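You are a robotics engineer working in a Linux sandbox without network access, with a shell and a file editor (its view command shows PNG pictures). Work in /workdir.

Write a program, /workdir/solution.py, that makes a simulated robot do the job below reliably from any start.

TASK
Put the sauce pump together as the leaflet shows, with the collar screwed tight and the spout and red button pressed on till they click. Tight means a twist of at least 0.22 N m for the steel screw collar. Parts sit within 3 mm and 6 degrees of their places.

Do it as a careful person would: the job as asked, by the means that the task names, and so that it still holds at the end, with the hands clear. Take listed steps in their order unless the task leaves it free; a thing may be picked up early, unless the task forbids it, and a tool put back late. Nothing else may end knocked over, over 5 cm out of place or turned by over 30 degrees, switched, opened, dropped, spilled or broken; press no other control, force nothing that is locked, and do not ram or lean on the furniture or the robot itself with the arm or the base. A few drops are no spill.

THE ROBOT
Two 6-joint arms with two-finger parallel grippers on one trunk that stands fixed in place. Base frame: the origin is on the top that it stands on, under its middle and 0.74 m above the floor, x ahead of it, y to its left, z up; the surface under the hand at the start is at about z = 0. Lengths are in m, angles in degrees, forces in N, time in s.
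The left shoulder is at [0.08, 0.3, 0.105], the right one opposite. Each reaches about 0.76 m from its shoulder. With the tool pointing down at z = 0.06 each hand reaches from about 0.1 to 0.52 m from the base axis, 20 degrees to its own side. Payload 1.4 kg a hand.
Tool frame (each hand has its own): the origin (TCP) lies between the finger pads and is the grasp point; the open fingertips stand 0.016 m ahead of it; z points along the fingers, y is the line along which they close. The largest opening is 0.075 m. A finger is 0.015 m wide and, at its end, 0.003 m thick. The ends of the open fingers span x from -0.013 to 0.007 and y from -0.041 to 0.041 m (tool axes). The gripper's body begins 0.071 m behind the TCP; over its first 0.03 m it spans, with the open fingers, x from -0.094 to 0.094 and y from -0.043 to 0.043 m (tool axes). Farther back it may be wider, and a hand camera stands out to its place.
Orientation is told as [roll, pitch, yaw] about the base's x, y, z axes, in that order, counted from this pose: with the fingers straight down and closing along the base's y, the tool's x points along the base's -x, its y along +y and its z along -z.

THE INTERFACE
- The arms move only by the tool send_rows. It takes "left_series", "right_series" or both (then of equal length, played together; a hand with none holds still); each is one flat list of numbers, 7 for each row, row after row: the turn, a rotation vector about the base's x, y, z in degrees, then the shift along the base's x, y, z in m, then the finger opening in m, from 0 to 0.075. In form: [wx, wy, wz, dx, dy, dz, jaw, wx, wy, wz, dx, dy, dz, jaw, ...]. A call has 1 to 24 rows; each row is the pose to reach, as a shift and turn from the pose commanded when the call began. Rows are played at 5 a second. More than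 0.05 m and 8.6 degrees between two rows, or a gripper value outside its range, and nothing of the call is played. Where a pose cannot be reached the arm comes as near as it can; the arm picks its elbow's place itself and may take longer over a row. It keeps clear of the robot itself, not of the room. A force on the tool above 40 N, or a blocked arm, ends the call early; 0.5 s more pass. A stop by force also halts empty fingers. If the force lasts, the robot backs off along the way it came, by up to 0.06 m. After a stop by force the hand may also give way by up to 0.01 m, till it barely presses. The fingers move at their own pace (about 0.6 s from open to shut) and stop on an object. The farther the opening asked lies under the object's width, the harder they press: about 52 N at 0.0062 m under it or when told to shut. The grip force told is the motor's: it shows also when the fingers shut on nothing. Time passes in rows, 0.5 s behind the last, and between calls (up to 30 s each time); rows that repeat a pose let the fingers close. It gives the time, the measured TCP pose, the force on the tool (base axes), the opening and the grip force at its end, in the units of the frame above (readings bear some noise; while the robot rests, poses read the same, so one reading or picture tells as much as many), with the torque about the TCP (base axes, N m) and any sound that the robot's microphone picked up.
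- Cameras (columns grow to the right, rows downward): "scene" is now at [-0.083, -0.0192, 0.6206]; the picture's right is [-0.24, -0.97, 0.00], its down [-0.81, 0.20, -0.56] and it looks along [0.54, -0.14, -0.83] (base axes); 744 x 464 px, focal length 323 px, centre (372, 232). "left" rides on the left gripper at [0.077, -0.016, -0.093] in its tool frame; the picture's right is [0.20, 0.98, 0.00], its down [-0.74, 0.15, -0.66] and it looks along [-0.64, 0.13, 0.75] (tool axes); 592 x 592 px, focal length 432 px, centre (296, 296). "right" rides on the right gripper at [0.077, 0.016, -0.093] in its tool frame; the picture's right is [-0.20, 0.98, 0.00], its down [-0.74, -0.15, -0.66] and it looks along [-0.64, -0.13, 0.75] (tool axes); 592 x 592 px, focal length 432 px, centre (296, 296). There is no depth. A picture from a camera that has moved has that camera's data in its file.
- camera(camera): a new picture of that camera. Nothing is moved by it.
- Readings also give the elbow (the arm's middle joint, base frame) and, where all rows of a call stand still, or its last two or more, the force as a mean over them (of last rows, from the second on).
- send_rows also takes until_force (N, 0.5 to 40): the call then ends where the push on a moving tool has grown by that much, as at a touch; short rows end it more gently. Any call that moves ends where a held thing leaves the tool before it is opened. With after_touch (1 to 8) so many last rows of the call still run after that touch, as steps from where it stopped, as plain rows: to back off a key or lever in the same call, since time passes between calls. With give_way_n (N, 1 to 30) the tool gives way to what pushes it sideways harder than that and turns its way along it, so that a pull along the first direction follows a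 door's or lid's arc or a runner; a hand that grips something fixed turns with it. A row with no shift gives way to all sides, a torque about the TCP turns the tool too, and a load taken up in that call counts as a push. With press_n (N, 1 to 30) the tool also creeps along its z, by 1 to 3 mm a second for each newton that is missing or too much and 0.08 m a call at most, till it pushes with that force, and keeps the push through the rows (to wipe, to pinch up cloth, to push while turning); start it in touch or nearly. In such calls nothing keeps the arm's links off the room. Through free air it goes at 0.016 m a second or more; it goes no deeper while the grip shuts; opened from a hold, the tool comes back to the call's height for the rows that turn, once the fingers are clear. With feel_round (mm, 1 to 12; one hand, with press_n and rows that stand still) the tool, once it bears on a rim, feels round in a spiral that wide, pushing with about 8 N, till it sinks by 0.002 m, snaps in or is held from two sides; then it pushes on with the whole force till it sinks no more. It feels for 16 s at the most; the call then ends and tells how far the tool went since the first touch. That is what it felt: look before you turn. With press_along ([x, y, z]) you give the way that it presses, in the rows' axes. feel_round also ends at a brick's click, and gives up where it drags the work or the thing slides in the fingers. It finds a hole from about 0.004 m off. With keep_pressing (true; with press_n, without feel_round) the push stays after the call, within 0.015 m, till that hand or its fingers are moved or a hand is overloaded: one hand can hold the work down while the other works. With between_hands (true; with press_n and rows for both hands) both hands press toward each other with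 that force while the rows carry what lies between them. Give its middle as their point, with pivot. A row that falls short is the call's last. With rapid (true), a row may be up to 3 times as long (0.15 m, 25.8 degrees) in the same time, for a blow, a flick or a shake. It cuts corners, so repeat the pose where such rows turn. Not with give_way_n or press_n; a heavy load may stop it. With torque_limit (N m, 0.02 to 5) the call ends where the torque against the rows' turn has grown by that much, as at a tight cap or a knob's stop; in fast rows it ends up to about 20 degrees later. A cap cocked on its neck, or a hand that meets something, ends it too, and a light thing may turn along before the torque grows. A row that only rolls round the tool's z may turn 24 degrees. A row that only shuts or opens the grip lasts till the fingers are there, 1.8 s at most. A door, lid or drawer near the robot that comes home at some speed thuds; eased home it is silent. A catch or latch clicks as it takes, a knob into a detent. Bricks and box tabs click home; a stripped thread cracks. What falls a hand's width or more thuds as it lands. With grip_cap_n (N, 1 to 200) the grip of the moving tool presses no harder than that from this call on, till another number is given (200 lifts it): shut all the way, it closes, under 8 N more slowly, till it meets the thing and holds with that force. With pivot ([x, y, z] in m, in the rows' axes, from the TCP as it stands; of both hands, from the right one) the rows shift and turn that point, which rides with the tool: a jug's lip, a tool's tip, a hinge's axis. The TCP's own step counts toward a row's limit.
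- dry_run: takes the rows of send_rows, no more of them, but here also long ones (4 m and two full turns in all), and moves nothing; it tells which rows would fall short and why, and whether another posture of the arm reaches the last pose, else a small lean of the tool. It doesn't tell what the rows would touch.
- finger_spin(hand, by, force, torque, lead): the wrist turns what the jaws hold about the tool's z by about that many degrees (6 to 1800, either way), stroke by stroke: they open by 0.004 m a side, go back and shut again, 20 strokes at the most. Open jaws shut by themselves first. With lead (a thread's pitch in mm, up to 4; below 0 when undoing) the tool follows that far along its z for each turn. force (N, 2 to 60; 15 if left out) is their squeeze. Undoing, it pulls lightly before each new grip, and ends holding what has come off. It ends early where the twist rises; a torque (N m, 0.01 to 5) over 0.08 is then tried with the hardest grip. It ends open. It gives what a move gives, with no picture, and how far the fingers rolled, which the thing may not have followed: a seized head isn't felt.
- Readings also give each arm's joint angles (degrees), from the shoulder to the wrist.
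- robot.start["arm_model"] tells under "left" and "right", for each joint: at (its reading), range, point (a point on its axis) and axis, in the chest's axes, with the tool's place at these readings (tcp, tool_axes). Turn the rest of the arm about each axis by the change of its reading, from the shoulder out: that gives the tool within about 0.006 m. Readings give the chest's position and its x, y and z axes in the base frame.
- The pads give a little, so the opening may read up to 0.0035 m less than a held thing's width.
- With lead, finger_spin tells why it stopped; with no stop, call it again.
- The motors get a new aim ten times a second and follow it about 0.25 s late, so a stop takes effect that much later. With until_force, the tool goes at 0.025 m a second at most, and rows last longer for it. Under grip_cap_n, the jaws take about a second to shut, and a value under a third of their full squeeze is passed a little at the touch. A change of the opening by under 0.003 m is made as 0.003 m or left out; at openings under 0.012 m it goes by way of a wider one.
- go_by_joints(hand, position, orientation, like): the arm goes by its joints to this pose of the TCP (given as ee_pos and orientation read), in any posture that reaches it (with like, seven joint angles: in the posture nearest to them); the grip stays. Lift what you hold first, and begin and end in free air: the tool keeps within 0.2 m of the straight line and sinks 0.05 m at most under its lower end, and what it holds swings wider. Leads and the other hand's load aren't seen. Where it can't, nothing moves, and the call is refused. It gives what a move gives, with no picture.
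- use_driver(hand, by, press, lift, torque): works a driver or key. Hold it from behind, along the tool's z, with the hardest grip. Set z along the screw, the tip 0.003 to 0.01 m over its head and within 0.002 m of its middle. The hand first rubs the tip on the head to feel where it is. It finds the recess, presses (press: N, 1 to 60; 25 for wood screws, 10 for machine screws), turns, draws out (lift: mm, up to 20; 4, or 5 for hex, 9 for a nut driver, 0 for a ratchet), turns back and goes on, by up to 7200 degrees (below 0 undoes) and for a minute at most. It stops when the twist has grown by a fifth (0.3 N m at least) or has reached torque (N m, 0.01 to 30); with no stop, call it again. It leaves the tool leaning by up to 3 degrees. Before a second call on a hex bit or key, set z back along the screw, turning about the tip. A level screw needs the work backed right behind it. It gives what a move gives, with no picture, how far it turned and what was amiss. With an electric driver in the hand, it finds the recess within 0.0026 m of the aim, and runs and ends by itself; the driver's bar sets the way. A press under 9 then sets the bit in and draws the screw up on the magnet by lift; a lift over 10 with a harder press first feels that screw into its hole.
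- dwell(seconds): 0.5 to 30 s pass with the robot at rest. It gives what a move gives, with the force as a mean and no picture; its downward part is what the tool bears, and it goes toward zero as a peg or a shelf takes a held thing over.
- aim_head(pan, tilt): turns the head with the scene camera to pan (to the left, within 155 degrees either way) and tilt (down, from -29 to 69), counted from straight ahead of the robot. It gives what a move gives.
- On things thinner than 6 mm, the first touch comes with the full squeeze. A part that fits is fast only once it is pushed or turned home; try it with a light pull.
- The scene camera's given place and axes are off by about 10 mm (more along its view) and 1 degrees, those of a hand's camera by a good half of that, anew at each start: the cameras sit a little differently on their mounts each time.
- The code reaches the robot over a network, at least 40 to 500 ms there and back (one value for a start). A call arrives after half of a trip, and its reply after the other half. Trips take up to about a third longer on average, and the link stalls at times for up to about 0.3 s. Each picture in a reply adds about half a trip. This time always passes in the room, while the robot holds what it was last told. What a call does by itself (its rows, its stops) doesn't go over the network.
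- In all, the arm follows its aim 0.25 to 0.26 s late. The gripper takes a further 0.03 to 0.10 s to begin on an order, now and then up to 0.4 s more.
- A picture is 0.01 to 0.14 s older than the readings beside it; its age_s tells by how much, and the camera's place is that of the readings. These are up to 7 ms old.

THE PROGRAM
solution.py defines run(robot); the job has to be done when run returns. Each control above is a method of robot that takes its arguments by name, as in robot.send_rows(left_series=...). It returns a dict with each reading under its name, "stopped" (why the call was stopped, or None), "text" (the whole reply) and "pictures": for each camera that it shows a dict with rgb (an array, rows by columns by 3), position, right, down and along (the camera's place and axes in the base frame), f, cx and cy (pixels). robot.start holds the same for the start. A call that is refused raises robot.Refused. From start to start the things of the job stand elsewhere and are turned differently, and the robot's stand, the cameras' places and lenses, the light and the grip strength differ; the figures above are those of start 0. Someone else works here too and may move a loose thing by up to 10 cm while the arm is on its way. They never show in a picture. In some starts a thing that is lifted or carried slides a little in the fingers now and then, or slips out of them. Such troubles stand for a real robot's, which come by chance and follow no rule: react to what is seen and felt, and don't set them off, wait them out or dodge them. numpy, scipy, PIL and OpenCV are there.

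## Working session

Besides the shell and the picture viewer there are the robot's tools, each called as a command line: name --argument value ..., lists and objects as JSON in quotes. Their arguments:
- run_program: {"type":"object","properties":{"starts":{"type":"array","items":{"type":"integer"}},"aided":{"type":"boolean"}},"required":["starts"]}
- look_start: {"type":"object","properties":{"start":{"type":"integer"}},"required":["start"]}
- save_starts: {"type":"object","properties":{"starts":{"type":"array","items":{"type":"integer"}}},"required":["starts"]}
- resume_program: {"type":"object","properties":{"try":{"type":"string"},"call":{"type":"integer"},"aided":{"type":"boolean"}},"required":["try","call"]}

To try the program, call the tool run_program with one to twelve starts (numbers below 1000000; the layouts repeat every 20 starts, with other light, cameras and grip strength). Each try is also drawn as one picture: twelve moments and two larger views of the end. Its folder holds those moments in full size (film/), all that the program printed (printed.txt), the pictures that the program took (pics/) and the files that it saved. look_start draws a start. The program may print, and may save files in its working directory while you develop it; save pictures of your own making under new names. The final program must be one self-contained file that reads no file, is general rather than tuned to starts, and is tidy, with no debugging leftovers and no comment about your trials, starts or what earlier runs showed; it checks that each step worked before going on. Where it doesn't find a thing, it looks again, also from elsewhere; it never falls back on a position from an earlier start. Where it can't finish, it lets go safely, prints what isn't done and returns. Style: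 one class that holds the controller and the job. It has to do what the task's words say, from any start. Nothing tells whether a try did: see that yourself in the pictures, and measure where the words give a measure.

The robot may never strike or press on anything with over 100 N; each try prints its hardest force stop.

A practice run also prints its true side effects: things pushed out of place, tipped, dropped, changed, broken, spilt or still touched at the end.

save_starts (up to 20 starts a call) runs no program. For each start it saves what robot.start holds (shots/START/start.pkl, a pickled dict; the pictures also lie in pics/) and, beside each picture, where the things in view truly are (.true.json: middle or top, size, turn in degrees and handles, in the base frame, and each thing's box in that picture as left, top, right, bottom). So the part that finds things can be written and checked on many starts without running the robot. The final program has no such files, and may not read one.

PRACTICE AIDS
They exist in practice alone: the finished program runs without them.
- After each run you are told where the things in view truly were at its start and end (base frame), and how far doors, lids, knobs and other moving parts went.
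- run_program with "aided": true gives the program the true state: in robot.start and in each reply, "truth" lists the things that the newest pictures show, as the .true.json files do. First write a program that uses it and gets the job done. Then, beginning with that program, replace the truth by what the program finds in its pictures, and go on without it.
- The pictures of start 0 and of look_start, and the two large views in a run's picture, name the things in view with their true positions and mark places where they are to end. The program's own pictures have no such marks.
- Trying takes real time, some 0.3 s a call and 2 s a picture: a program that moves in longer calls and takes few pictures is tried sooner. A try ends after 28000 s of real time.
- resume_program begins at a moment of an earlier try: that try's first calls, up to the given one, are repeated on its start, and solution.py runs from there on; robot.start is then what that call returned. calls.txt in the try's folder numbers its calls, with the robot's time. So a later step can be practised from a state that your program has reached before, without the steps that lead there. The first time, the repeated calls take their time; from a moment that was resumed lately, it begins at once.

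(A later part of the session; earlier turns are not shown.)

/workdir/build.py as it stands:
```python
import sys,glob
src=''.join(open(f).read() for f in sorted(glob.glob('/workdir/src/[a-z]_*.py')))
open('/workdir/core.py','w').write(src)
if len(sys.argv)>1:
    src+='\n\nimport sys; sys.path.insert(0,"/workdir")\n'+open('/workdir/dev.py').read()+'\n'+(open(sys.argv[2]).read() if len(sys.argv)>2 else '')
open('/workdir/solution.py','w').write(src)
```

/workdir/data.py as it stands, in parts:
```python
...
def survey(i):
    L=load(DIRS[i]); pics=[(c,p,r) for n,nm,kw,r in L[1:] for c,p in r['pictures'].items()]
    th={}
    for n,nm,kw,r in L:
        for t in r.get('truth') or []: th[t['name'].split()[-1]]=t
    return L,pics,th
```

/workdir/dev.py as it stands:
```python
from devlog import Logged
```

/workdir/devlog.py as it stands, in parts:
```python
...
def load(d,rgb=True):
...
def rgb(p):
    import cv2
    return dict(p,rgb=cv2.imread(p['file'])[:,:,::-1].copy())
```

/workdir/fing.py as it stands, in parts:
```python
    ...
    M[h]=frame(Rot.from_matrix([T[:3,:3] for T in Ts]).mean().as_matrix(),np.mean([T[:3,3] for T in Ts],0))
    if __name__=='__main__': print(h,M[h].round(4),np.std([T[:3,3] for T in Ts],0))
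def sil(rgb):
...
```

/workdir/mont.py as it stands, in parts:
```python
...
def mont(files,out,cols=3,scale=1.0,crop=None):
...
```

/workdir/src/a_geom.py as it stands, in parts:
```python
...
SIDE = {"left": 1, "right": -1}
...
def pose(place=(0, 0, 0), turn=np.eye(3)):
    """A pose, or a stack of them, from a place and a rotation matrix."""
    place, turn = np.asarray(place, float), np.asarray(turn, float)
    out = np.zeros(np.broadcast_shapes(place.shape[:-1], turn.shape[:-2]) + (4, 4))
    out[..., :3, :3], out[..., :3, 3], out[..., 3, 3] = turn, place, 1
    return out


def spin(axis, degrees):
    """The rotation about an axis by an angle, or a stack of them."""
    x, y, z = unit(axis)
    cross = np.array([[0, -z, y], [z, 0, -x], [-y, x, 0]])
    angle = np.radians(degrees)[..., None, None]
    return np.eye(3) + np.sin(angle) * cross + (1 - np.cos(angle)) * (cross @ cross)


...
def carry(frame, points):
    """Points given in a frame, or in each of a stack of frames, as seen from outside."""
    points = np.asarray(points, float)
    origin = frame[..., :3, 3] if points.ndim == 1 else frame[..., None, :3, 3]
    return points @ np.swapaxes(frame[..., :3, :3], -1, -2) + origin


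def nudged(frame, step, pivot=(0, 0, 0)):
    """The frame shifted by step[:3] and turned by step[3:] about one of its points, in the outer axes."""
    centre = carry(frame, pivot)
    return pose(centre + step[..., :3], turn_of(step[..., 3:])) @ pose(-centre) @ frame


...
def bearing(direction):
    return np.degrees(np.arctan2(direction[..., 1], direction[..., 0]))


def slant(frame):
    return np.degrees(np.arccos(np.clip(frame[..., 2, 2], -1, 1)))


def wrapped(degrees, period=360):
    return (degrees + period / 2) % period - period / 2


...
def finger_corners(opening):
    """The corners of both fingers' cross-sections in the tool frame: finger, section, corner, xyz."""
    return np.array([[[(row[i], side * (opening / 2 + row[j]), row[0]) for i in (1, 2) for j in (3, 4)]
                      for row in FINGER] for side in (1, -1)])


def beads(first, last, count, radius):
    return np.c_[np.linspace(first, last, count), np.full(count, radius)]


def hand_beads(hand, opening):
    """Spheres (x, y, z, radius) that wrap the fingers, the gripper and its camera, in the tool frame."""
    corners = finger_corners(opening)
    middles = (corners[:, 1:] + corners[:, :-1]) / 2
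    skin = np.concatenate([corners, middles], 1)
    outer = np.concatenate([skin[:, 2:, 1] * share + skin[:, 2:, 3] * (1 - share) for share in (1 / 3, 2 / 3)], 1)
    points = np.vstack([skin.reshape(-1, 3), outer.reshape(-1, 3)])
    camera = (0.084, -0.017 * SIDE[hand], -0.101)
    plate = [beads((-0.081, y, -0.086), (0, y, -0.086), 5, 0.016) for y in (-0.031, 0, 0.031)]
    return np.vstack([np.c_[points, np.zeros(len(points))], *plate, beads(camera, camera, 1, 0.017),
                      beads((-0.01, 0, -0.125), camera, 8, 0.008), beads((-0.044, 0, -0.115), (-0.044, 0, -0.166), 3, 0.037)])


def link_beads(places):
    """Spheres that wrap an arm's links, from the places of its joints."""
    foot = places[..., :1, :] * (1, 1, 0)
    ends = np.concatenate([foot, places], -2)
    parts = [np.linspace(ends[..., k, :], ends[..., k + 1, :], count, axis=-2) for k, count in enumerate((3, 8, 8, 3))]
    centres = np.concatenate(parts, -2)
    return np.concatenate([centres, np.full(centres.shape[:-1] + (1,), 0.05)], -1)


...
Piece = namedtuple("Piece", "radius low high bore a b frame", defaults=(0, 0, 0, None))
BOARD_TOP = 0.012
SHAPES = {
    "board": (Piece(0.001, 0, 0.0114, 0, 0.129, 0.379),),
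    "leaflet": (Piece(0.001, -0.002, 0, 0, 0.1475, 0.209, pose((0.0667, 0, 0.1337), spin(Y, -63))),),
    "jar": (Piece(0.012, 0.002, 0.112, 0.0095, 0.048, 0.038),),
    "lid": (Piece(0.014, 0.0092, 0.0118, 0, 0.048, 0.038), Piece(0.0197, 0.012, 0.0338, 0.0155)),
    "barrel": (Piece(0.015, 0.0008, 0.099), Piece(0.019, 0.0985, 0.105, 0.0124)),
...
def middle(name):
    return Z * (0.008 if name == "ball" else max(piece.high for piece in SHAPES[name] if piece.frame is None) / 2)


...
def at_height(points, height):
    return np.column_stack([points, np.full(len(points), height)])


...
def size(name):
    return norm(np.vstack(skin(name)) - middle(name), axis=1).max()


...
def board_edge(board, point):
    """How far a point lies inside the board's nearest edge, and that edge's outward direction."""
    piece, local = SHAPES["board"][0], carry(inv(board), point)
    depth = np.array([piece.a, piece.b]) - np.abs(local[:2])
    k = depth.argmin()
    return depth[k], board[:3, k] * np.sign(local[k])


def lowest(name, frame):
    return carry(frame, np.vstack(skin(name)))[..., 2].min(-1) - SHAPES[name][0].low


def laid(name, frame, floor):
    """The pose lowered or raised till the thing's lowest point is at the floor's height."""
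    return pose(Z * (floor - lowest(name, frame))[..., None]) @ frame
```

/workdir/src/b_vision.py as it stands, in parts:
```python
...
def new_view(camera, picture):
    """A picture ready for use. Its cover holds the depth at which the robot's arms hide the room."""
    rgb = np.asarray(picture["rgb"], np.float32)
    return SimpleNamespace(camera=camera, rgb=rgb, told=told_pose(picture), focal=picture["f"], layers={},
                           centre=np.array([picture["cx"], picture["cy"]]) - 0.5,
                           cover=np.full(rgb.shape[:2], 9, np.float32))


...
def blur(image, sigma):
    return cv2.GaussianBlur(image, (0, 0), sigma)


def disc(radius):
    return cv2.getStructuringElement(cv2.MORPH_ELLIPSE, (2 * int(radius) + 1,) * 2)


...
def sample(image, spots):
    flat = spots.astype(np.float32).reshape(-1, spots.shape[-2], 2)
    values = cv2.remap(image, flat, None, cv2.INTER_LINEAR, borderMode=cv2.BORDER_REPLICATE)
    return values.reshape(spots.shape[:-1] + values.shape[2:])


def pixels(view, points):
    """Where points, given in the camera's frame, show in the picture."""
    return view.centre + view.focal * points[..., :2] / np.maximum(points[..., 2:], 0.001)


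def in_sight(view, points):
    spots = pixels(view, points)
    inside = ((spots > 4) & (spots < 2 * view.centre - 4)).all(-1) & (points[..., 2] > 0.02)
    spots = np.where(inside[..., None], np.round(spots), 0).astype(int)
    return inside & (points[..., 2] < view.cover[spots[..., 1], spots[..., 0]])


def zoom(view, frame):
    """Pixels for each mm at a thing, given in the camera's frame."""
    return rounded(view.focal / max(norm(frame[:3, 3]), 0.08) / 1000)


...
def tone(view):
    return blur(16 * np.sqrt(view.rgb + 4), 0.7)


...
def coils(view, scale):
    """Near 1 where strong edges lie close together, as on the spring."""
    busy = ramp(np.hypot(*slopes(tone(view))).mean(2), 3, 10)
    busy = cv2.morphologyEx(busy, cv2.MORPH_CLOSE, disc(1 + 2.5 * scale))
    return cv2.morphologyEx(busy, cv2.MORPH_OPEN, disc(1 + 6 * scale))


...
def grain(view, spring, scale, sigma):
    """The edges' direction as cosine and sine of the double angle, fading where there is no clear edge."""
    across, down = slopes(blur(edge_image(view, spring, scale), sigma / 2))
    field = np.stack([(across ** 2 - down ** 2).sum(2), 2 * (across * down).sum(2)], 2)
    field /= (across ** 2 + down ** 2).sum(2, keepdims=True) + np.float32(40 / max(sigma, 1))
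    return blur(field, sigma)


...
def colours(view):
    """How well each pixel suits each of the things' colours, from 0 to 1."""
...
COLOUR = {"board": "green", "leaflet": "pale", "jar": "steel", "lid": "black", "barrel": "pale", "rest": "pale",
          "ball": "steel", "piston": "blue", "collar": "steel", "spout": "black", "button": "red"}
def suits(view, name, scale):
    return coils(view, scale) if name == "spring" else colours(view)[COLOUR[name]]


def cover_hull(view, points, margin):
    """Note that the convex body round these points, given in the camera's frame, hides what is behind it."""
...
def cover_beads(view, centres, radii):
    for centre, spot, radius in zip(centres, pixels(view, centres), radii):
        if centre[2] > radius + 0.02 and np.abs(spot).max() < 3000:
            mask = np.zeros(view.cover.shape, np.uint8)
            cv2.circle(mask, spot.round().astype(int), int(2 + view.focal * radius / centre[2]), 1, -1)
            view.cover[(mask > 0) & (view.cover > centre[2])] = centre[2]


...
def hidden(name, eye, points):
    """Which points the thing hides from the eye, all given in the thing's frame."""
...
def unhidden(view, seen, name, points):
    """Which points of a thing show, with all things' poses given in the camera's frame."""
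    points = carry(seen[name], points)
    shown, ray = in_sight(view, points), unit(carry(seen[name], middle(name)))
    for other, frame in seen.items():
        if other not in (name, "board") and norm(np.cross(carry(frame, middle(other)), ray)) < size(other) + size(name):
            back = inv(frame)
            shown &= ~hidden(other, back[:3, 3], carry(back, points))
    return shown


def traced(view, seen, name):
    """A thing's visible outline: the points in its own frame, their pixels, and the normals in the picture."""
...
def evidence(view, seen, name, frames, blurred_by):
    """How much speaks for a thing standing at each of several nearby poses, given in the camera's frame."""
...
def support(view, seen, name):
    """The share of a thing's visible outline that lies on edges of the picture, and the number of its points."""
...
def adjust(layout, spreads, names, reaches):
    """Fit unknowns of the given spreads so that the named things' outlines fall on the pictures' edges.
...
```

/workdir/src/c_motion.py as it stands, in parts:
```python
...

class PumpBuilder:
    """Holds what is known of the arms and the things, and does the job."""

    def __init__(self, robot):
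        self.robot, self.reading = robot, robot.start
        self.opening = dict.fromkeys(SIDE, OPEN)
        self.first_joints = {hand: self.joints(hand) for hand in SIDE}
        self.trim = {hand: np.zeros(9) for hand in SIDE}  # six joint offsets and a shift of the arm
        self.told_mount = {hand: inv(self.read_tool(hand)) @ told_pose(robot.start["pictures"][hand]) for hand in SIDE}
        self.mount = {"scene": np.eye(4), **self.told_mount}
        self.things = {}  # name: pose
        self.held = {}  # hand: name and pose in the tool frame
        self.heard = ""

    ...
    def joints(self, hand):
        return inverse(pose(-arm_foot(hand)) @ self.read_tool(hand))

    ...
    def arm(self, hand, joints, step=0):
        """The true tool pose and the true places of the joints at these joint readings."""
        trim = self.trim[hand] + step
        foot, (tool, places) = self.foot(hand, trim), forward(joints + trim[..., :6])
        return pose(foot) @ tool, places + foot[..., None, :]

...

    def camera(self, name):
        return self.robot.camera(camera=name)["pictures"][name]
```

```bash
cd /workdir && python3 - <<'E'
s=open('src/c_motion.py').read()
s=s.replace('''        self.held = {}  # hand: name and pose in the tool frame
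''','''        self.built = []  # the names of the parts that are in their places
        self.load = None  # the hand that holds a part, its name, and its pose in the tool frame
''')
s=s[:s.index('    def camera(self, name):')].rstrip()+'\n'
open('src/c_motion.py','w').write(s)
s=open('src/b_vision.py').read()
s+='''

def on_level(view, eye, spots, height):
    """Where the rays through these pixels meet a level plane."""
    rays = at_height((spots - view.centre) / view.focal, 1) @ eye[:3, :3].T
    return eye[:3, 3] + rays * ((height - eye[2, 3]) / rays[:, 2:])


def square(span, count):
    steps = np.linspace(-span, span, count)
    return at_height(np.array(list(product(steps, steps))), 0)


def attitudes(name, board, place, fineness):
    """The ways in which a thing may rest near a place: upright, lying, or tipped over the board's edge."""
    period = {"jar": 180, "lid": 180, "spout": 360}.get(name)
    upright = spin(Z, np.arange(0, period, fineness) if period else np.zeros(1))
    depth, outward = board_edge(board, place)
    floors = {BOARD_TOP * (depth + slack > 0) for slack in (-0.015, 0.015)}
    turns = [(turn, floor) for turn in upright for floor in floors]
    if name in ("barrel", "spring", "piston"):
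        lying = spin(Z, np.arange(0, 360, fineness)) @ spin(Y, {"barrel": 87.7, "spring": 90, "piston": 95.3}[name])
        turns += [(turn, floor) for turn in lying for floor in floors]
    if -size(name) - 0.02 < depth < 0.02:
        tips = {"jar": (9,), "lid": (9,), "spout": (16,), "collar": (21,), "button": (30,)}.get(name, (30, 42, 54, 66))
        turns += [(spin(np.cross(Z, outward), tip) @ turn, 0) for turn in upright for tip in tips if name not in ("ball", "rest")]
    return [laid(name, pose(turn=turn), floor) for turn, floor in turns]
'''
open('src/b_vision.py','w').write(s)
E
cat > src/d_see.py <<'E'

    # ---- seeing

    def look(self, camera):
        view = new_view(camera, self.robot.camera(camera=camera)["pictures"][camera])
        view.joints = {hand: self.joints(hand) for hand in SIDE}
        view.openings = {hand: self.reading[hand + "_width"] for hand in SIDE}
        self.cover(view)
        return view

    def eye(self, view, steps):
        """The true pose of a view's camera, with trial steps of the calibration and of this view alone."""
        still = np.zeros(6)
        if view.camera == "scene":
            return view.told @ nudged(self.mount["scene"], steps.get("scene", still))
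        tool = self.arm(view.camera, view.joints[view.camera], steps.get(view.camera, 0))[0]
        return nudged(tool, steps.get(id(view), still)) @ self.mount[view.camera]

    def cover(self, view):
        """Mark where the arms are in the way."""
        view.cover[:] = 9
        back = inv(self.eye(view, {}))
        for hand in SIDE:
            tool, places = self.arm(hand, view.joints[hand])
            for finger in carry(back @ tool, finger_corners(view.openings[hand]).reshape(-1, 3)).reshape(2, -1, 4, 3):
                for corners in np.concatenate([finger[:-1], finger[1:]], 1):
                    cover_hull(view, corners, 3 if hand == view.camera else 4)
            if hand == view.camera:
                view.cover[-100:] = 0
            else:
                for frame, beads_here in ((tool, body_beads(hand)), (np.eye(4), link_beads(places))):
                    cover_beads(view, carry(back @ frame, beads_here[:, :3]), beads_here[:, 3])

    def moved(self, name, step):
        """A thing's pose after a step; what is loose stays on its ground."""
        frame = nudged(self.things[name], step, middle(name))
        return frame if name in self.built else laid(name, frame, lowest(name, self.things[name]))

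    def regripped(self, step):
        return nudged(self.load.grip, step, Z * inv(self.load.grip)[2, 3])

    def seen(self, view, steps=None):
        """The poses of all things in the frame of a view's camera."""
        steps = steps or {}
        frames = {name: self.moved(name, steps[name]) if name in steps else frame for name, frame in self.things.items()}
        if self.load:
            grip = self.regripped(steps.get(self.load.name, np.zeros(6)))
            frames[self.load.name] = self.arm(self.load.hand, view.joints[self.load.hand])[0] @ grip
        back = inv(self.eye(view, steps))
        return {name: back @ frame for name, frame in frames.items()}

    def freedom(self, name, shift=0.01):
        """How far a thing's pose may be off, in place and turn."""
        if self.load and name == self.load.name:
            return np.array([0.004, 0.001, 0.004, 1.5, 6, 1.5])
        if name in self.built:
            return np.array([shift, shift, 0.002, 0.7, 0.7, 5])
        tip = 10 * (2 < slant(self.things[name]) < 80)
        return np.array([shift, shift, 0, tip, tip, 10])

    def fit(self, views, names, reaches=(8, 5, 3, 3), more=None):
        """Fit the named things, and any more unknowns, to the views."""
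        spreads = {**{name: self.freedom(name) for name in names}, **(more or {})}
        steps = adjust(lambda trial: [(view, self.seen(view, trial)) for view in views], spreads, names, reaches)
        for key, step in steps.items():
            if key == "scene":
                self.mount[key] = nudged(self.mount[key], step)
            elif key in SIDE:
                self.trim[key] = self.trim[key] + step
            elif key in self.things:
                self.things[key] = self.moved(key, step)
            elif key in names:
                self.load.grip = self.regripped(step)
        return steps

    def shows(self, views, name, steps=None):
        """The share of a thing's outline that the views bear out, and the number of points looked at."""
        shares, counts = np.array([support(view, self.seen(view, steps), name) for view in views]).T
        return shares @ counts / max(counts.sum(), 1), counts.sum()

    def likely_places(self, name, view, count):
        """Where in the work space the picture has most of a thing's colour and texture."""
        places = np.array(list(product(np.arange(0.1, 0.56, 0.006), np.arange(-0.56, 0.56, 0.006), [BOARD_TOP])))
        places += middle(name)
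        seen, back = self.seen(view), inv(self.eye(view, {}))
        points = carry(back, places)
        free = in_sight(view, points)
        for other in set(seen) - {"board", "rest"}:
            frame = inv(seen[other])
            free &= ~hidden(other, frame[:3, 3], carry(frame, points))
        if not free.any():
            return
        scale = zoom(view, pose(np.median(points[free], 0)))
        cue = suits(view, name, scale) * (view.cover > 1)
        if COLOUR.get(name) in ("pale", "steel"):
            corners = cv2.cornerMinEigenVal(tone(view).mean(2), int(24 * scale))
            cue *= np.maximum(corners, 0) ** 0.25
        score = sample(blur(cue, 350 * min(size(name), 0.02 + 0.08 * (name in ("jar", "lid"))) * scale), pixels(view, points)[None])[0] * free
        for _ in range(count):
            if score.max() > 0.1:
                yield places[score.argmax()]
                score *= norm(places - places[score.argmax()], axis=1) > 0.025 + size(name) / 3

    def find(self, name, views, near=None):
        """Search the views for a thing, near a place or wherever the first view suggests. Tells whether it is there."""
        self.things.pop(name, None)
        span = 0.012 + 0.35 * size(name)
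        shifts, trials = pose(square(span, 17)), []
        around = [(view, self.seen(view), inv(self.eye(view, {}))) for view in views]
        eye = self.eye(views[0], {})[:3, 3]
        count = 8 if COLOUR.get(name) in ("pale", "steel") and name != "jar" else 3
        for place in self.likely_places(name, views[0], count) if near is None else [near]:
            for attitude in attitudes(name, self.things["board"], place, np.degrees(span / 4 / size(name))):
                centre = carry(attitude, middle(name))
                base = pose(eye + (place - eye) * (centre - eye)[2] / (place - eye)[2] - centre) @ attitude
                score = sum(evidence(view, {**seen, name: back @ base}, name, back @ shifts @ base, span * 80)
                            for view, seen, back in around)
                trials.append((score.max(), shifts[score.argmax()] @ base))
        results = []
        for _, self.things[name] in sorted(trials, key=lambda trial: -trial[0])[:6]:
            self.fit(views, [name], (8, 4, 3))
            share, count = self.shows(views, name)
            results.append((count * (share - 0.35), share, self.things.pop(name)))
        weight, share, frame = max(results, key=lambda result: result[0], default=(0, 0, None))
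        self.note = (round(weight), round(share, 2))
        if share > 0.45 and weight > 4:
            self.things[name] = frame
        return name in self.things

    def find_board(self, view):
        """The board, whose known size also corrects the scene camera, and the leaflet behind it."""
        green = cv2.morphologyEx(np.uint8(colours(view)["green"] > 0.5), cv2.MORPH_OPEN, disc(2))
        _, labels, stats, _ = cv2.connectedComponentsWithStats(green)
        areas = stats[:, cv2.CC_STAT_AREA] * (np.arange(len(stats)) > 0)
        spots = np.argwhere(np.isin(labels, np.flatnonzero(areas > max(areas.max() / 10, 500))))[:, ::-1]
        if not len(spots):
            return False
        centre, _, angle = cv2.minAreaRect(on_level(view, view.told, spots, BOARD_TOP)[:, :2].astype(np.float32))
        self.things["board"] = pose((*centre, 0), spin(Z, wrapped(angle, 90)))
        self.fit([view], ["board"], (20, 12, 6, 4), {"scene": SCENE_SPREAD})
        seen, back, trials = self.seen(view), inv(self.eye(view, {})), []
        for side, yaw in product((-0.2, 0, 0.2), range(-12, 13, 3)):
            base = pose(self.things["board"][:3, 3] + (0.18, side, 0), spin(Z, yaw))
            frames = pose(square(0.1, 35)) @ base
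            score = evidence(view, {**seen, "leaflet": back @ base}, "leaflet", back @ frames, 4)
            trials.append((score.max(), frames[score.argmax()]))
        self.things["leaflet"] = max(trials, key=lambda trial: trial[0])[1]
        self.fit([view], ["board", "leaflet"], (10, 6, 4), {"scene": SCENE_SPREAD})
        return self.shows([view], "board")[0] > 0.4
E
python3 - <<'E'
s=open('/workdir/src/a_geom.py').read()
a=s.index('def hand_beads'); b=s.index('def link_beads')
s=s[:a]+'''def body_beads(hand):
    """Spheres (x, y, z, radius) that wrap the gripper's body and its camera, in the tool frame."""
    camera = (0.084, -0.017 * SIDE[hand], -0.101)
    plate = [beads((-0.081, y, -0.086), (0, y, -0.086), 5, 0.016) for y in (-0.031, 0, 0.031)]
    return np.vstack([*plate, beads(camera, camera, 1, 0.017), beads((-0.01, 0, -0.125), camera, 8, 0.008),
                      beads((-0.044, 0, -0.115), (-0.044, 0, -0.166), 3, 0.037)])


def finger_points(opening):
    """Points on both fingers, in the tool frame."""
    corners = finger_corners(opening)
    edges = np.concatenate([corners, (corners[:, 1:] + corners[:, :-1]) / 2], 1)
    faces = [edges[:, 2:, :2] * share + edges[:, 2:, 2:] * (1 - share) for share in (1 / 3, 2 / 3)]
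    return np.vstack([points.reshape(-1, 3) for points in (edges, *faces)])


'''+s[b:]
open('/workdir/src/a_geom.py','w').write(s)
s=open('/workdir/src/c_motion.py').read()
s=s.replace('''

class PumpBuilder''','''SCENE_SPREAD = np.array([0.01, 0.01, 0.015, 1, 1, 1])
ARM_SPREAD = np.array([1, 0.7, 0.7, 5, 1, 3, 0.003, 0.003, 0.003])
PLAY_SPREAD = np.array([0.001, 0.001, 0.001, 0.3, 0.3, 0.3])


class PumpBuilder''',1)
open('/workdir/src/c_motion.py','w').write(s)
E
python3 build.py && cat > viz.py <<'E'
from core import *
from devlog import rgb
def draw(b,view,names=None,sc=2,steps=None,cover=False):
    im=view.rgb[:,:,::-1].astype(np.uint8).copy()
    if cover: im[view.cover<5]=im[view.cover<5]//2+np.uint8([60,0,0])
    im=cv2.resize(im,None,fx=sc,fy=sc,interpolation=cv2.INTER_CUBIC); seen=b.seen(view,steps)
    for n in names or seen:
        for u in traced(view,seen,n)[1]: cv2.circle(im,tuple(np.round(((u+.5)*sc-.5)*16).astype(int)),int(16*.45*max(1,sc/2)),(255,0,255),-1,cv2.LINE_AA,4)
    return im
class Replay:
    """feeds logged pictures to a builder"""
    def __init__(s,L): s.L=L; s.start=dict(L[0][3]); s.pics=[]; last=s.start
    def views(s,b):
        out=[]
        for n,nm,kw,r in s.L[1:]:
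            if 'left_ee_pos' in r: b.reading=r
            for c,p in r['pictures'].items():
                s.cur={'pictures':{c:rgb(p)}}; out.append(b.look(c))
        return out
    def camera(s,camera): return s.cur
def true_mid(t):
    n=t['name'].split()[-1]; c=np.array(t['centre'],float)
    if n=='spout': c=c+spin(Z,t['yaw'])@[0,.031,0]
    return c
E
cat > t_find.py <<'E'
from viz import *; from data import *; from mont import mont; import time,sys,pickle
np.set_printoptions(suppress=True,precision=1,linewidth=150)
from multiprocessing import Pool
cv2.setNumThreads(1)
def one(i):
    L,pics,th=survey(i); r=Replay(L[:9]); b=PumpBuilder(r); v=r.views(b)[0]; t=time.time()
    ok=b.find_board(v); B=b.things['board']; tb=pose((*th['board']['centre'][:2],0),spin(Z,th['board']['yaw']+90)); W=tb@inv(B)
    o=[f"{i} board {b.shows([v],'board')[0]:.2f} leaf {b.shows([v],'leaflet')[0]:.2f}"]
    for n in ('lid','jar','button','piston','spout','rest','barrel','collar','spring'):
        f=b.find(n,[v])
        if not f: o.append(f'{n}:NONE{b.note}'); continue
        F=W@b.things[n]; e=norm(carry(F,middle(n))-true_mid(th[n]))*1000; de=slant(F)-th[n]['tilt']
        dy=wrapped(bearing(F[:3,0])-th[n]['yaw'],360 if n=='spout' else 180) if n in('jar','lid','spout') else 0
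        o.append(f"{n[:3]} {b.note[1]:.2f}"+(f" **e{e:.0f} t{de:.0f} y{dy:.0f}" if e>5 or abs(de)>6 or abs(dy)>4 else ''))
    im=draw(b,v,cover=True)[200:770,120:1440]; cv2.imwrite(f'v/f{i}.png',im)
    return ' '.join(o)+f' {time.time()-t:.0f}s'
if __name__=='__main__':
    with Pool(2) as p:
        for s in p.imap(one,list(map(int,sys.argv[1:])) or range(20)): print(s,flush=True)
E
export OMP_NUM_THREADS=1 OPENBLAS_NUM_THREADS=1; python3 t_find.py
```

```text
multiprocessing.pool.RemoteTraceback: 
"""
Traceback (most recent call last):
  File "/workdir/t_find.py", line 7, in one
    ok=b.find_board(v); B=b.things['board']; tb=pose((*th['board']['centre'][:2],0),spin(Z,th['board']['yaw']+90)); W=tb@inv(B)
  File "/workdir/core.py", line 892, in find_board
    score = evidence(view, {**seen, "leaflet": back @ base}, "leaflet", back @ frames, 4)
  File "/workdir/core.py", line 549, in evidence
    points, _, normals = traced(view, seen, name)
                         ~~~~~~^^^^^^^^^^^^^^^^^^
  File "/workdir/core.py", line 512, in traced
    shown = unhidden(view, seen, name, points)
  File "/workdir/core.py", line 499, in unhidden
    shown, ray = in_sight(view, points), unit(carry(seen[name], middle(name)))
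                                                                ~~~~~~^^^^^^
  File "/workdir/core.py", line 218, in middle
    return Z * (0.008 if name == "ball" else max(piece.high for piece in SHAPES[name] if piece.frame is None) / 2)
                                             ~~~^^^^^^^^^^^^^^^^^^^^^^^^^^^^^^^^^^^^^^^^^^^^^^^^^^^^^^^^^^^^^
ValueError: max() iterable argument is empty
"""

The above exception was the direct cause of the following exception:

Traceback (most recent call last):
  File "/workdir/t_find.py", line 19, in <module>
    for s in p.imap(one,list(map(int,sys.argv[1:])) or range(20)): print(s,flush=True)
             ~~~~~~^^^^^^^^^^^^^^^^^^^^^^^^^^^^^^^^^^^^^^^^^^^^^^
ValueError: max() iterable argument is empty
```

```bash
cd /workdir && python3 - <<'E'
s=open('/workdir/src/a_geom.py').read()
s=s.replace('''    return Z * (0.008 if name == "ball" else max(piece.high for piece in SHAPES[name] if piece.frame is None) / 2)
''','''    return Z * max(piece.high for piece in SHAPES[name][:2]) / 2
''')
open('/workdir/src/a_geom.py','w').write(s)
s=open('/workdir/src/b_vision.py').read()
s=s.replace('''        if other not in (name, "board") and norm(np.cross(carry(frame, middle(other)), ray)) < size(other) + size(name):''','''        near = norm(np.cross(carry(frame, middle(other)), ray)) < size(other) + 1.5 * size(name)
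        if near and other not in (name, "board"):''')
open('/workdir/src/b_vision.py','w').write(s)
E
python3 build.py; export OMP_NUM_THREADS=1 OPENBLAS_NUM_THREADS=1; python3 t_find.py
```

```text
0 board 0.85 leaf 0.66 lid 0.83 jar 0.52 **e310 t12 y81 but 0.78 pis 0.72 **e17 t0 y0 spout:NONE(-4, np.float64(0.28)) res 0.60 **e266 t0 y0 bar 0.64 **e389 t88 y0 col 0.63 spr 0.66 **e485 t-0 y0 5s
1 board 0.71 leaf 0.83 lid 0.93 jar 0.58 **e397 t-3 y90 but 0.85 **e18 t0 y0 pis 0.78 **e16 t0 y0 spout:NONE(4, np.float64(0.41)) res 0.80 **e299 t0 y0 bar 0.91 **e17 t0 y0 col 0.90 spr 0.85 5s
2 board 0.84 leaf 0.85 lid:NONE(4, np.float64(0.38)) jar 0.55 **e339 t0 y-33 but 0.89 **e17 t0 y0 pis 0.68 spout:NONE(2, np.float64(0.37)) res 0.73 **e142 t0 y0 bar 0.80 col 0.86 spr 0.77 **e357 t90 y0 4s
3 board 0.79 leaf 0.86 lid 0.89 jar 0.68 **e378 t0 y-55 but 0.82 pis 0.80 spo 0.72 res 0.90 bar 0.89 col 0.82 spr 0.62 **e368 t0 y0 5s
4 board 0.82 leaf 0.61 lid 0.79 jar 0.65 but 0.87 **e5 t25 y0 pis 0.78 spo 0.76 **e514 t0 y-151 res 0.92 bar 0.50 **e223 t-0 y0 col 0.76 spr 0.84 **e26 t90 y0 5s
5 board 0.74 leaf 0.80 lid 0.88 jar 0.51 **e336 t11 y1 but 0.82 piston:NONE(0, np.float64(0.0)) spout:NONE(-3, np.float64(0.29)) res 0.76 **e366 t0 y0 bar 0.58 **e497 t88 y0 col 0.75 spr 0.80 **e398 t90 y0 5s
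6 board 0.87 leaf 0.79 lid 0.84 jar 0.62 **e404 t5 y-2 but 0.79 pis 0.78 **e16 t0 y0 spout:NONE(-6, np.float64(0.25)) res 0.76 **e385 t0 y0 bar 0.55 **e83 t88 y0 col 0.87 spr 0.75 **e39 t90 y0 5s
7 board 0.80 leaf 0.64 lid 0.90 jar 0.75 **e383 t10 y-5 but 0.78 pis 0.63 **e3 t-7 y0 spout:NONE(2, np.float64(0.39)) res 0.76 **e259 t0 y0 bar 0.67 **e6 t0 y0 col 0.85 spr 0.89 **e18 t-0 y0 5s
8 board 0.74 leaf 0.61 lid 0.85 jar 0.56 **e390 t2 y60 but 0.50 pis 0.80 spout:NONE(3, np.float64(0.42)) res 0.59 **e68 t0 y0 bar 0.93 col 0.81 spr 0.76 **e17 t0 y0 4s
9 board 0.85 leaf 0.61 lid 0.87 jar 0.67 but 0.82 pis 0.83 **e18 t0 y0 spo 0.80 res 0.91 bar 0.50 **e385 t29 y0 col 0.68 spr 0.79 5s
10 board 0.87 leaf 0.61 lid 0.87 jar 0.71 **e298 t8 y-87 but 0.80 pis 0.70 **e51 t95 y0 spout:NONE(6, np.float64(0.44)) res 0.78 **e382 t0 y0 bar 0.52 **e91 t88 y0 col 0.75 spr 0.86 5s
11 board 0.78 leaf 0.81 lid 0.84 jar 0.58 **e676 t0 y-61 but 0.82 pis 0.74 **e18 t0 y0 spo 0.70 res 0.73 **e212 t0 y0 bar 0.62 **e52 t88 y0 col 0.87 **e19 t2 y0 spr 0.59 **e344 t90 y0 4s
12 board 0.75 leaf 0.56 lid 0.84 jar 0.72 **e327 t7 y-17 but 0.86 pis 0.74 **e17 t0 y0 spo 0.77 res 0.87 bar 0.90 **e19 t0 y0 col 0.84 spr 0.74 **e189 t90 y0 5s
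13 board 0.82 leaf 0.79 lid 0.88 jar 0.54 **e382 t8 y79 but 0.83 pis 0.91 spout:NONE(-7, np.float64(0.22)) res 0.57 **e171 t0 y0 bar 0.52 **e374 t47 y0 col 0.81 spr 0.87 **e22 t90 y0 4s
14 board 0.83 leaf 0.58 lid 0.90 jar 0.66 **e366 t8 y-90 but 0.85 **e6 t21 y0 pis 0.90 spout:NONE(4, np.float64(0.42)) res 0.83 bar 0.89 col 0.87 spr 0.90 4s
15 board 0.80 leaf 0.64 lid 0.85 jar 0.65 **e369 t11 y19 but 0.85 pis 0.79 spout:NONE(1, np.float64(0.36)) res 0.90 bar 0.57 **e425 t88 y0 col 0.87 spr 0.67 **e482 t90 y0 5s
16 board 0.82 leaf 0.65 lid 0.86 jar 0.61 **e375 t11 y59 but 0.84 pis 0.86 **e18 t0 y0 spout:NONE(4, np.float64(0.42)) res 0.89 barrel:NONE(6, np.float64(0.42)) col 0.87 spr 0.90 **e14 t0 y0 5s
17 board 0.88 leaf 0.61 lid 0.90 jar 0.72 **e365 t10 y-85 but 0.67 **e4 t-32 y0 pis 0.86 spo 0.79 res 0.51 **e475 t0 y0 bar 0.61 **e419 t-0 y0 col 0.83 spr 0.85 **e41 t90 y0 6s
18 board 0.82 leaf 0.76 lid 0.86 **e15 t0 y-0 jar 0.62 **e329 t0 y-79 but 0.87 pis 0.82 spout:NONE(4, np.float64(0.43)) res 0.71 **e163 t0 y0 bar 0.88 col 0.74 spr 0.89 **e489 t-62 y0 5s
19 board 0.81 leaf 0.86 lid 0.90 jar:NONE(14, np.float64(0.43)) but 0.77 pis 0.72 spout:NONE(-5, np.float64(0.25)) rest:NONE(3, np.float64(0.43)) bar 0.60 **e166 t-49 y0 col 0.65 spr 0.83 **e18 t-0 y0 5s
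```

```bash
cd /workdir && cat > t_x.py <<'E'
from viz import *; from data import *; from mont import mont
ims=[]
for i in (0,13):
    L,pics,th=survey(i); r=Replay(L[:9]); b=PumpBuilder(r); v=r.views(b)[0]
    ims.append(cv2.imread(f'v/f{i}.png'))
    c=colours(v); g=lambda a:cv2.cvtColor(np.uint8(255*np.clip(a,0,1))[100:385,60:720],cv2.COLOR_GRAY2BGR)
    ims.append(np.vstack([np.hstack([g(c['black']),g(c['pale'])]),np.hstack([g(coils(v,.5)),g(norm(grain(v,False,0,1),axis=2))])]))
mont([ims[0],ims[1],ims[2]],'v/m.png',1)
E
python3 t_x.py
```

```text
(no output)
```

View /workdir/v/m.png

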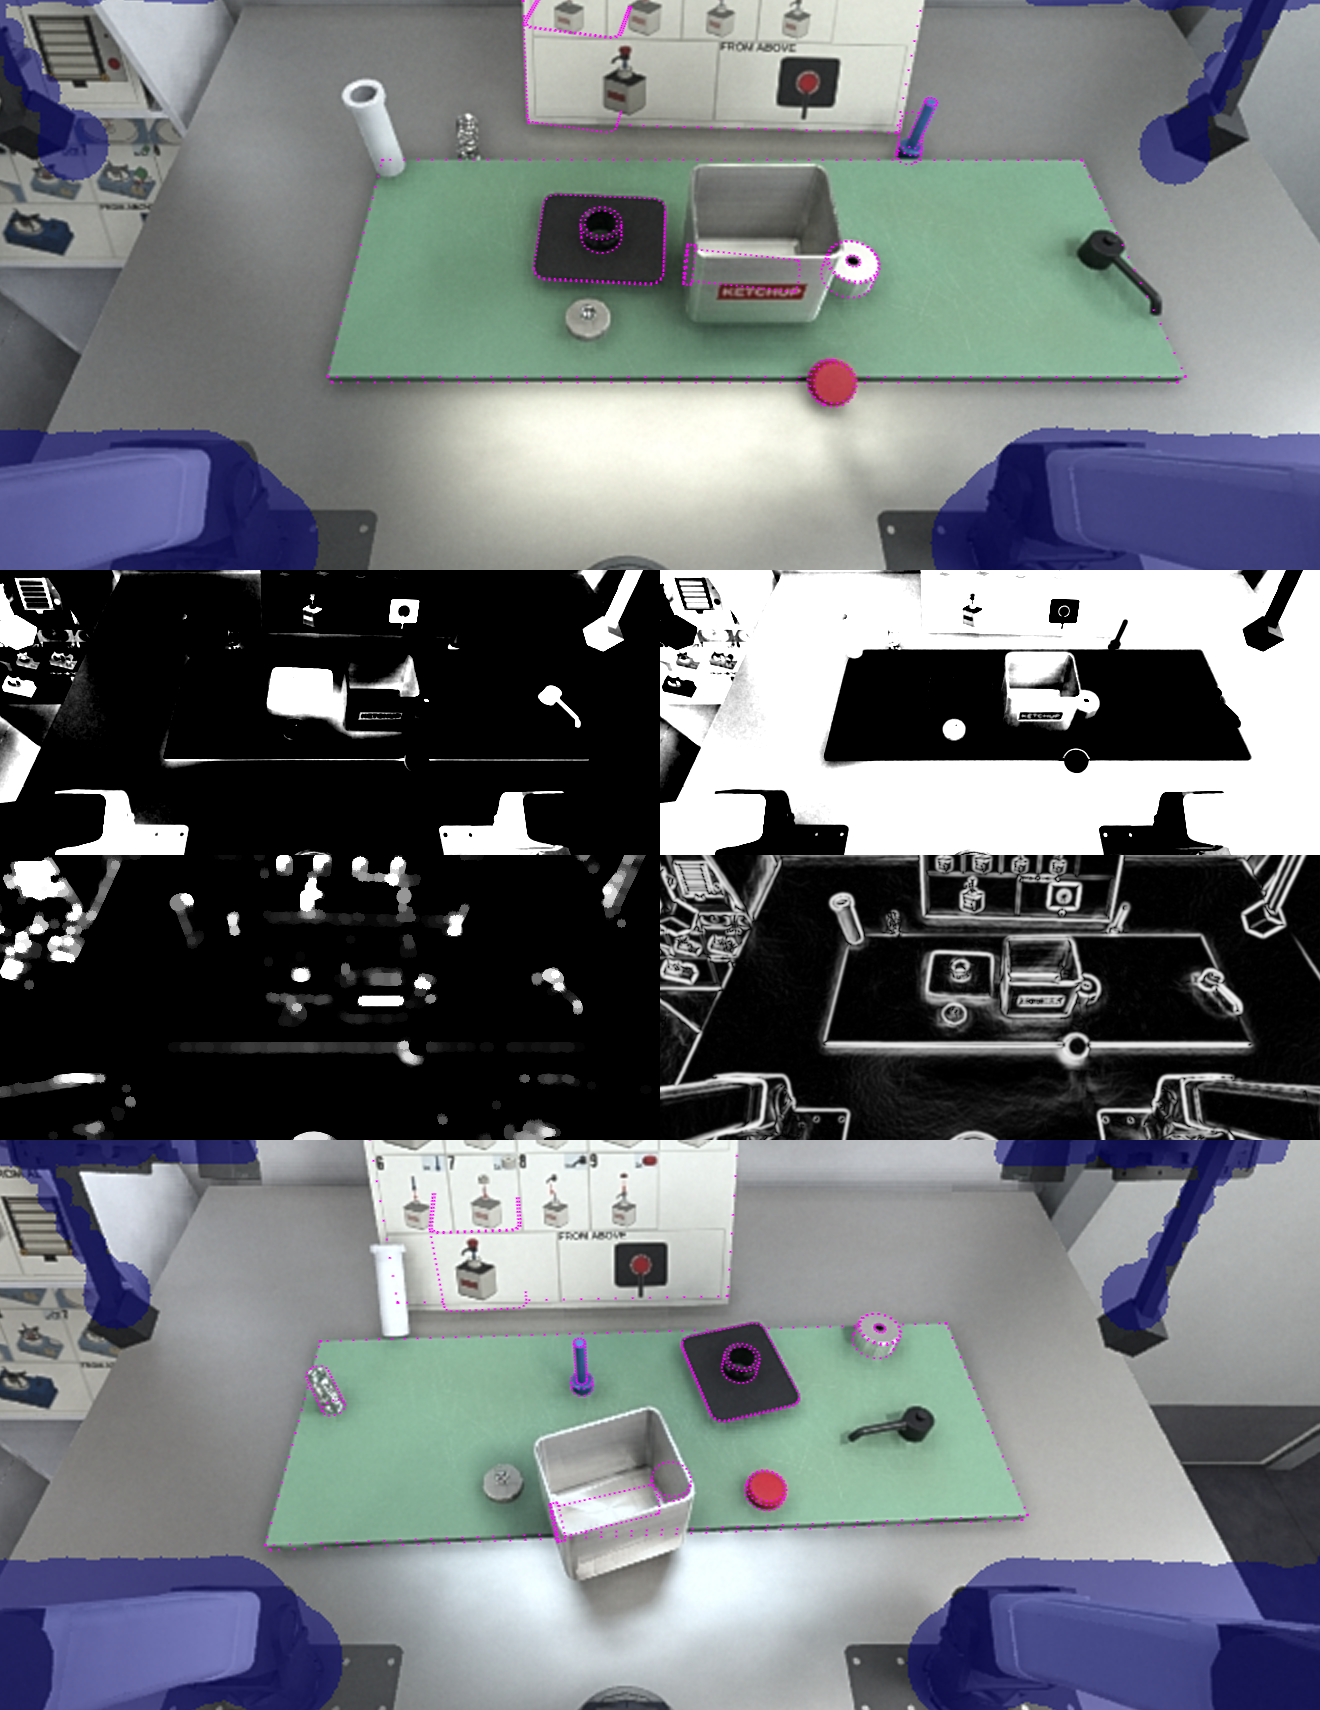

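```bash
cd /workdir && cat > t_x.py <<'E'
from viz import *; from data import *; from mont import mont
ims=[]
for i in (10,13,19):
    L,pics,th=survey(i); r=Replay(L[:9]); b=PumpBuilder(r); v=r.views(b)[0]
    b.find_board(v); F=b.things.pop('leaflet'); b.fit([v],['board'],(4,3,3),{'scene':SCENE_SPREAD})
    B=b.things['board']; tb=pose((*th['board']['centre'][:2],0),spin(Z,th['board']['yaw']+90)); W=tb@inv(B)
    T=pose((*th['leaflet']['centre'][:2],0),spin(Z,th['leaflet']['yaw']+90))@pose((-.0965,0,0))
    print((inv(T)@W@F)[:3,3].round(3),bearing((inv(T)@W@F)[:3,0]))
    b.things['leaflet']=inv(W)@T
    ims.append(draw(b,v,sc=2)[20:440,380:1080])
mont(ims,'v/m.png',2)
E
python3 t_x.py
```

```text
[0.006 0.    0.   ] -0.11781797692129786
[ 0.02 -0.    0.  ] 0.5736132889900412
[0.021 0.003 0.   ] -0.058632221489238745
```

View /workdir/v/m.png

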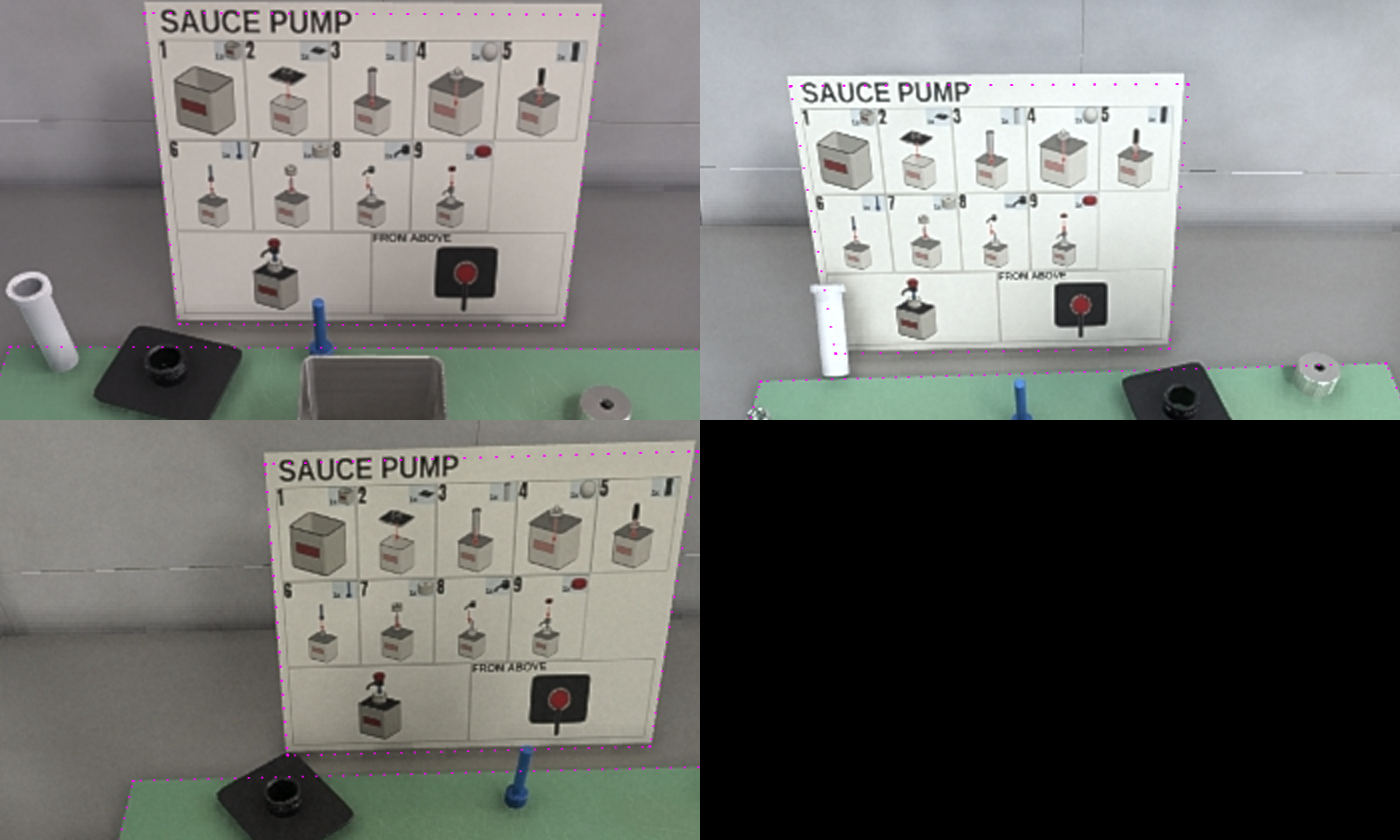

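```bash
cd /workdir && cat > t_x.py <<'E'
from viz import *; from data import *; from mont import mont
np.set_printoptions(suppress=True,precision=1,linewidth=150)
SHAPES['leaflet']=(Piece(0.001,-0.001,0,0,0.1475,0.209,pose((0.0667,0,0.1337),spin(Y,-63))),)
for i in range(0,20,2):
    L,pics,th=survey(i); r=Replay(L[:9]); b=PumpBuilder(r); v=r.views(b)[0]
    b.find_board(v); F=b.things.pop('leaflet'); b.fit([v],['board'],(4,3,3),{'scene':SCENE_SPREAD})
    B=b.things['board']; tb=pose((*th['board']['centre'][:2],0),spin(Z,th['board']['yaw']+90)); W=tb@inv(B)
    T=pose((*th['leaflet']['centre'][:2],0),spin(Z,th['leaflet']['yaw']+90))@pose((-.0965,0,0))
    b.things['leaflet']=inv(W)@T@pose((0.004,0,0.004)); b.built=['leaflet']
    b.fit([v],['leaflet'],(12,8,6,4,4),{'leaflet':np.array([.02,.02,.02,5,5,5])})
    D=inv(T)@W@b.things['leaflet']@SHAPES['leaflet'][0].frame
    print(carry(D,[[-.1485,0,0],[.1485,0,0]]).ravel()*1000,slant(D).round(1),b.shows([v],'leaflet'))
E
python3 t_x.py
```

```text
[  1.3  -0.4   6.3 142.6   2.4 267.5] 61.6 (np.float64(0.7561423061924615), np.float64(104.0))
[ -7.4   1.4  14.7 142.5   1.7 271. ] 59.7 (np.float64(0.9436680796918007), np.float64(76.0))
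[ -0.1   0.5   8.3 144.2   4.1 267.9] 61.0 (np.float64(0.7874962244413206), np.float64(76.0))
[ -7.1   0.8  16.5 147.4   1.7 270.1] 58.7 (np.float64(0.8879450047755346), np.float64(104.0))
[ -6.1   1.5  15.4 147.7   1.2 269.5] 58.8 (np.float64(0.9468623311823076), np.float64(76.0))
[ -6.    0.   14.8 147.1   0.2 269.3] 59.0 (np.float64(0.932686509852705), np.float64(104.0))
[  0.1   0.4   6.8 143.4   3.  266.9] 61.2 (np.float64(0.750730018708935), np.float64(76.0))
[  0.   -1.2   7.8 145.2   2.9 266.9] 60.8 (np.float64(0.7796043567294573), np.float64(76.0))
[ -2.6   2.2   9.6 146.3   5.  266.6] 60.0 (np.float64(0.8001731361115698), np.float64(104.0))
[ -4.7   0.   14.4 146.3   1.1 270.2] 59.4 (np.float64(0.9524986241424285), np.float64(76.0))
```

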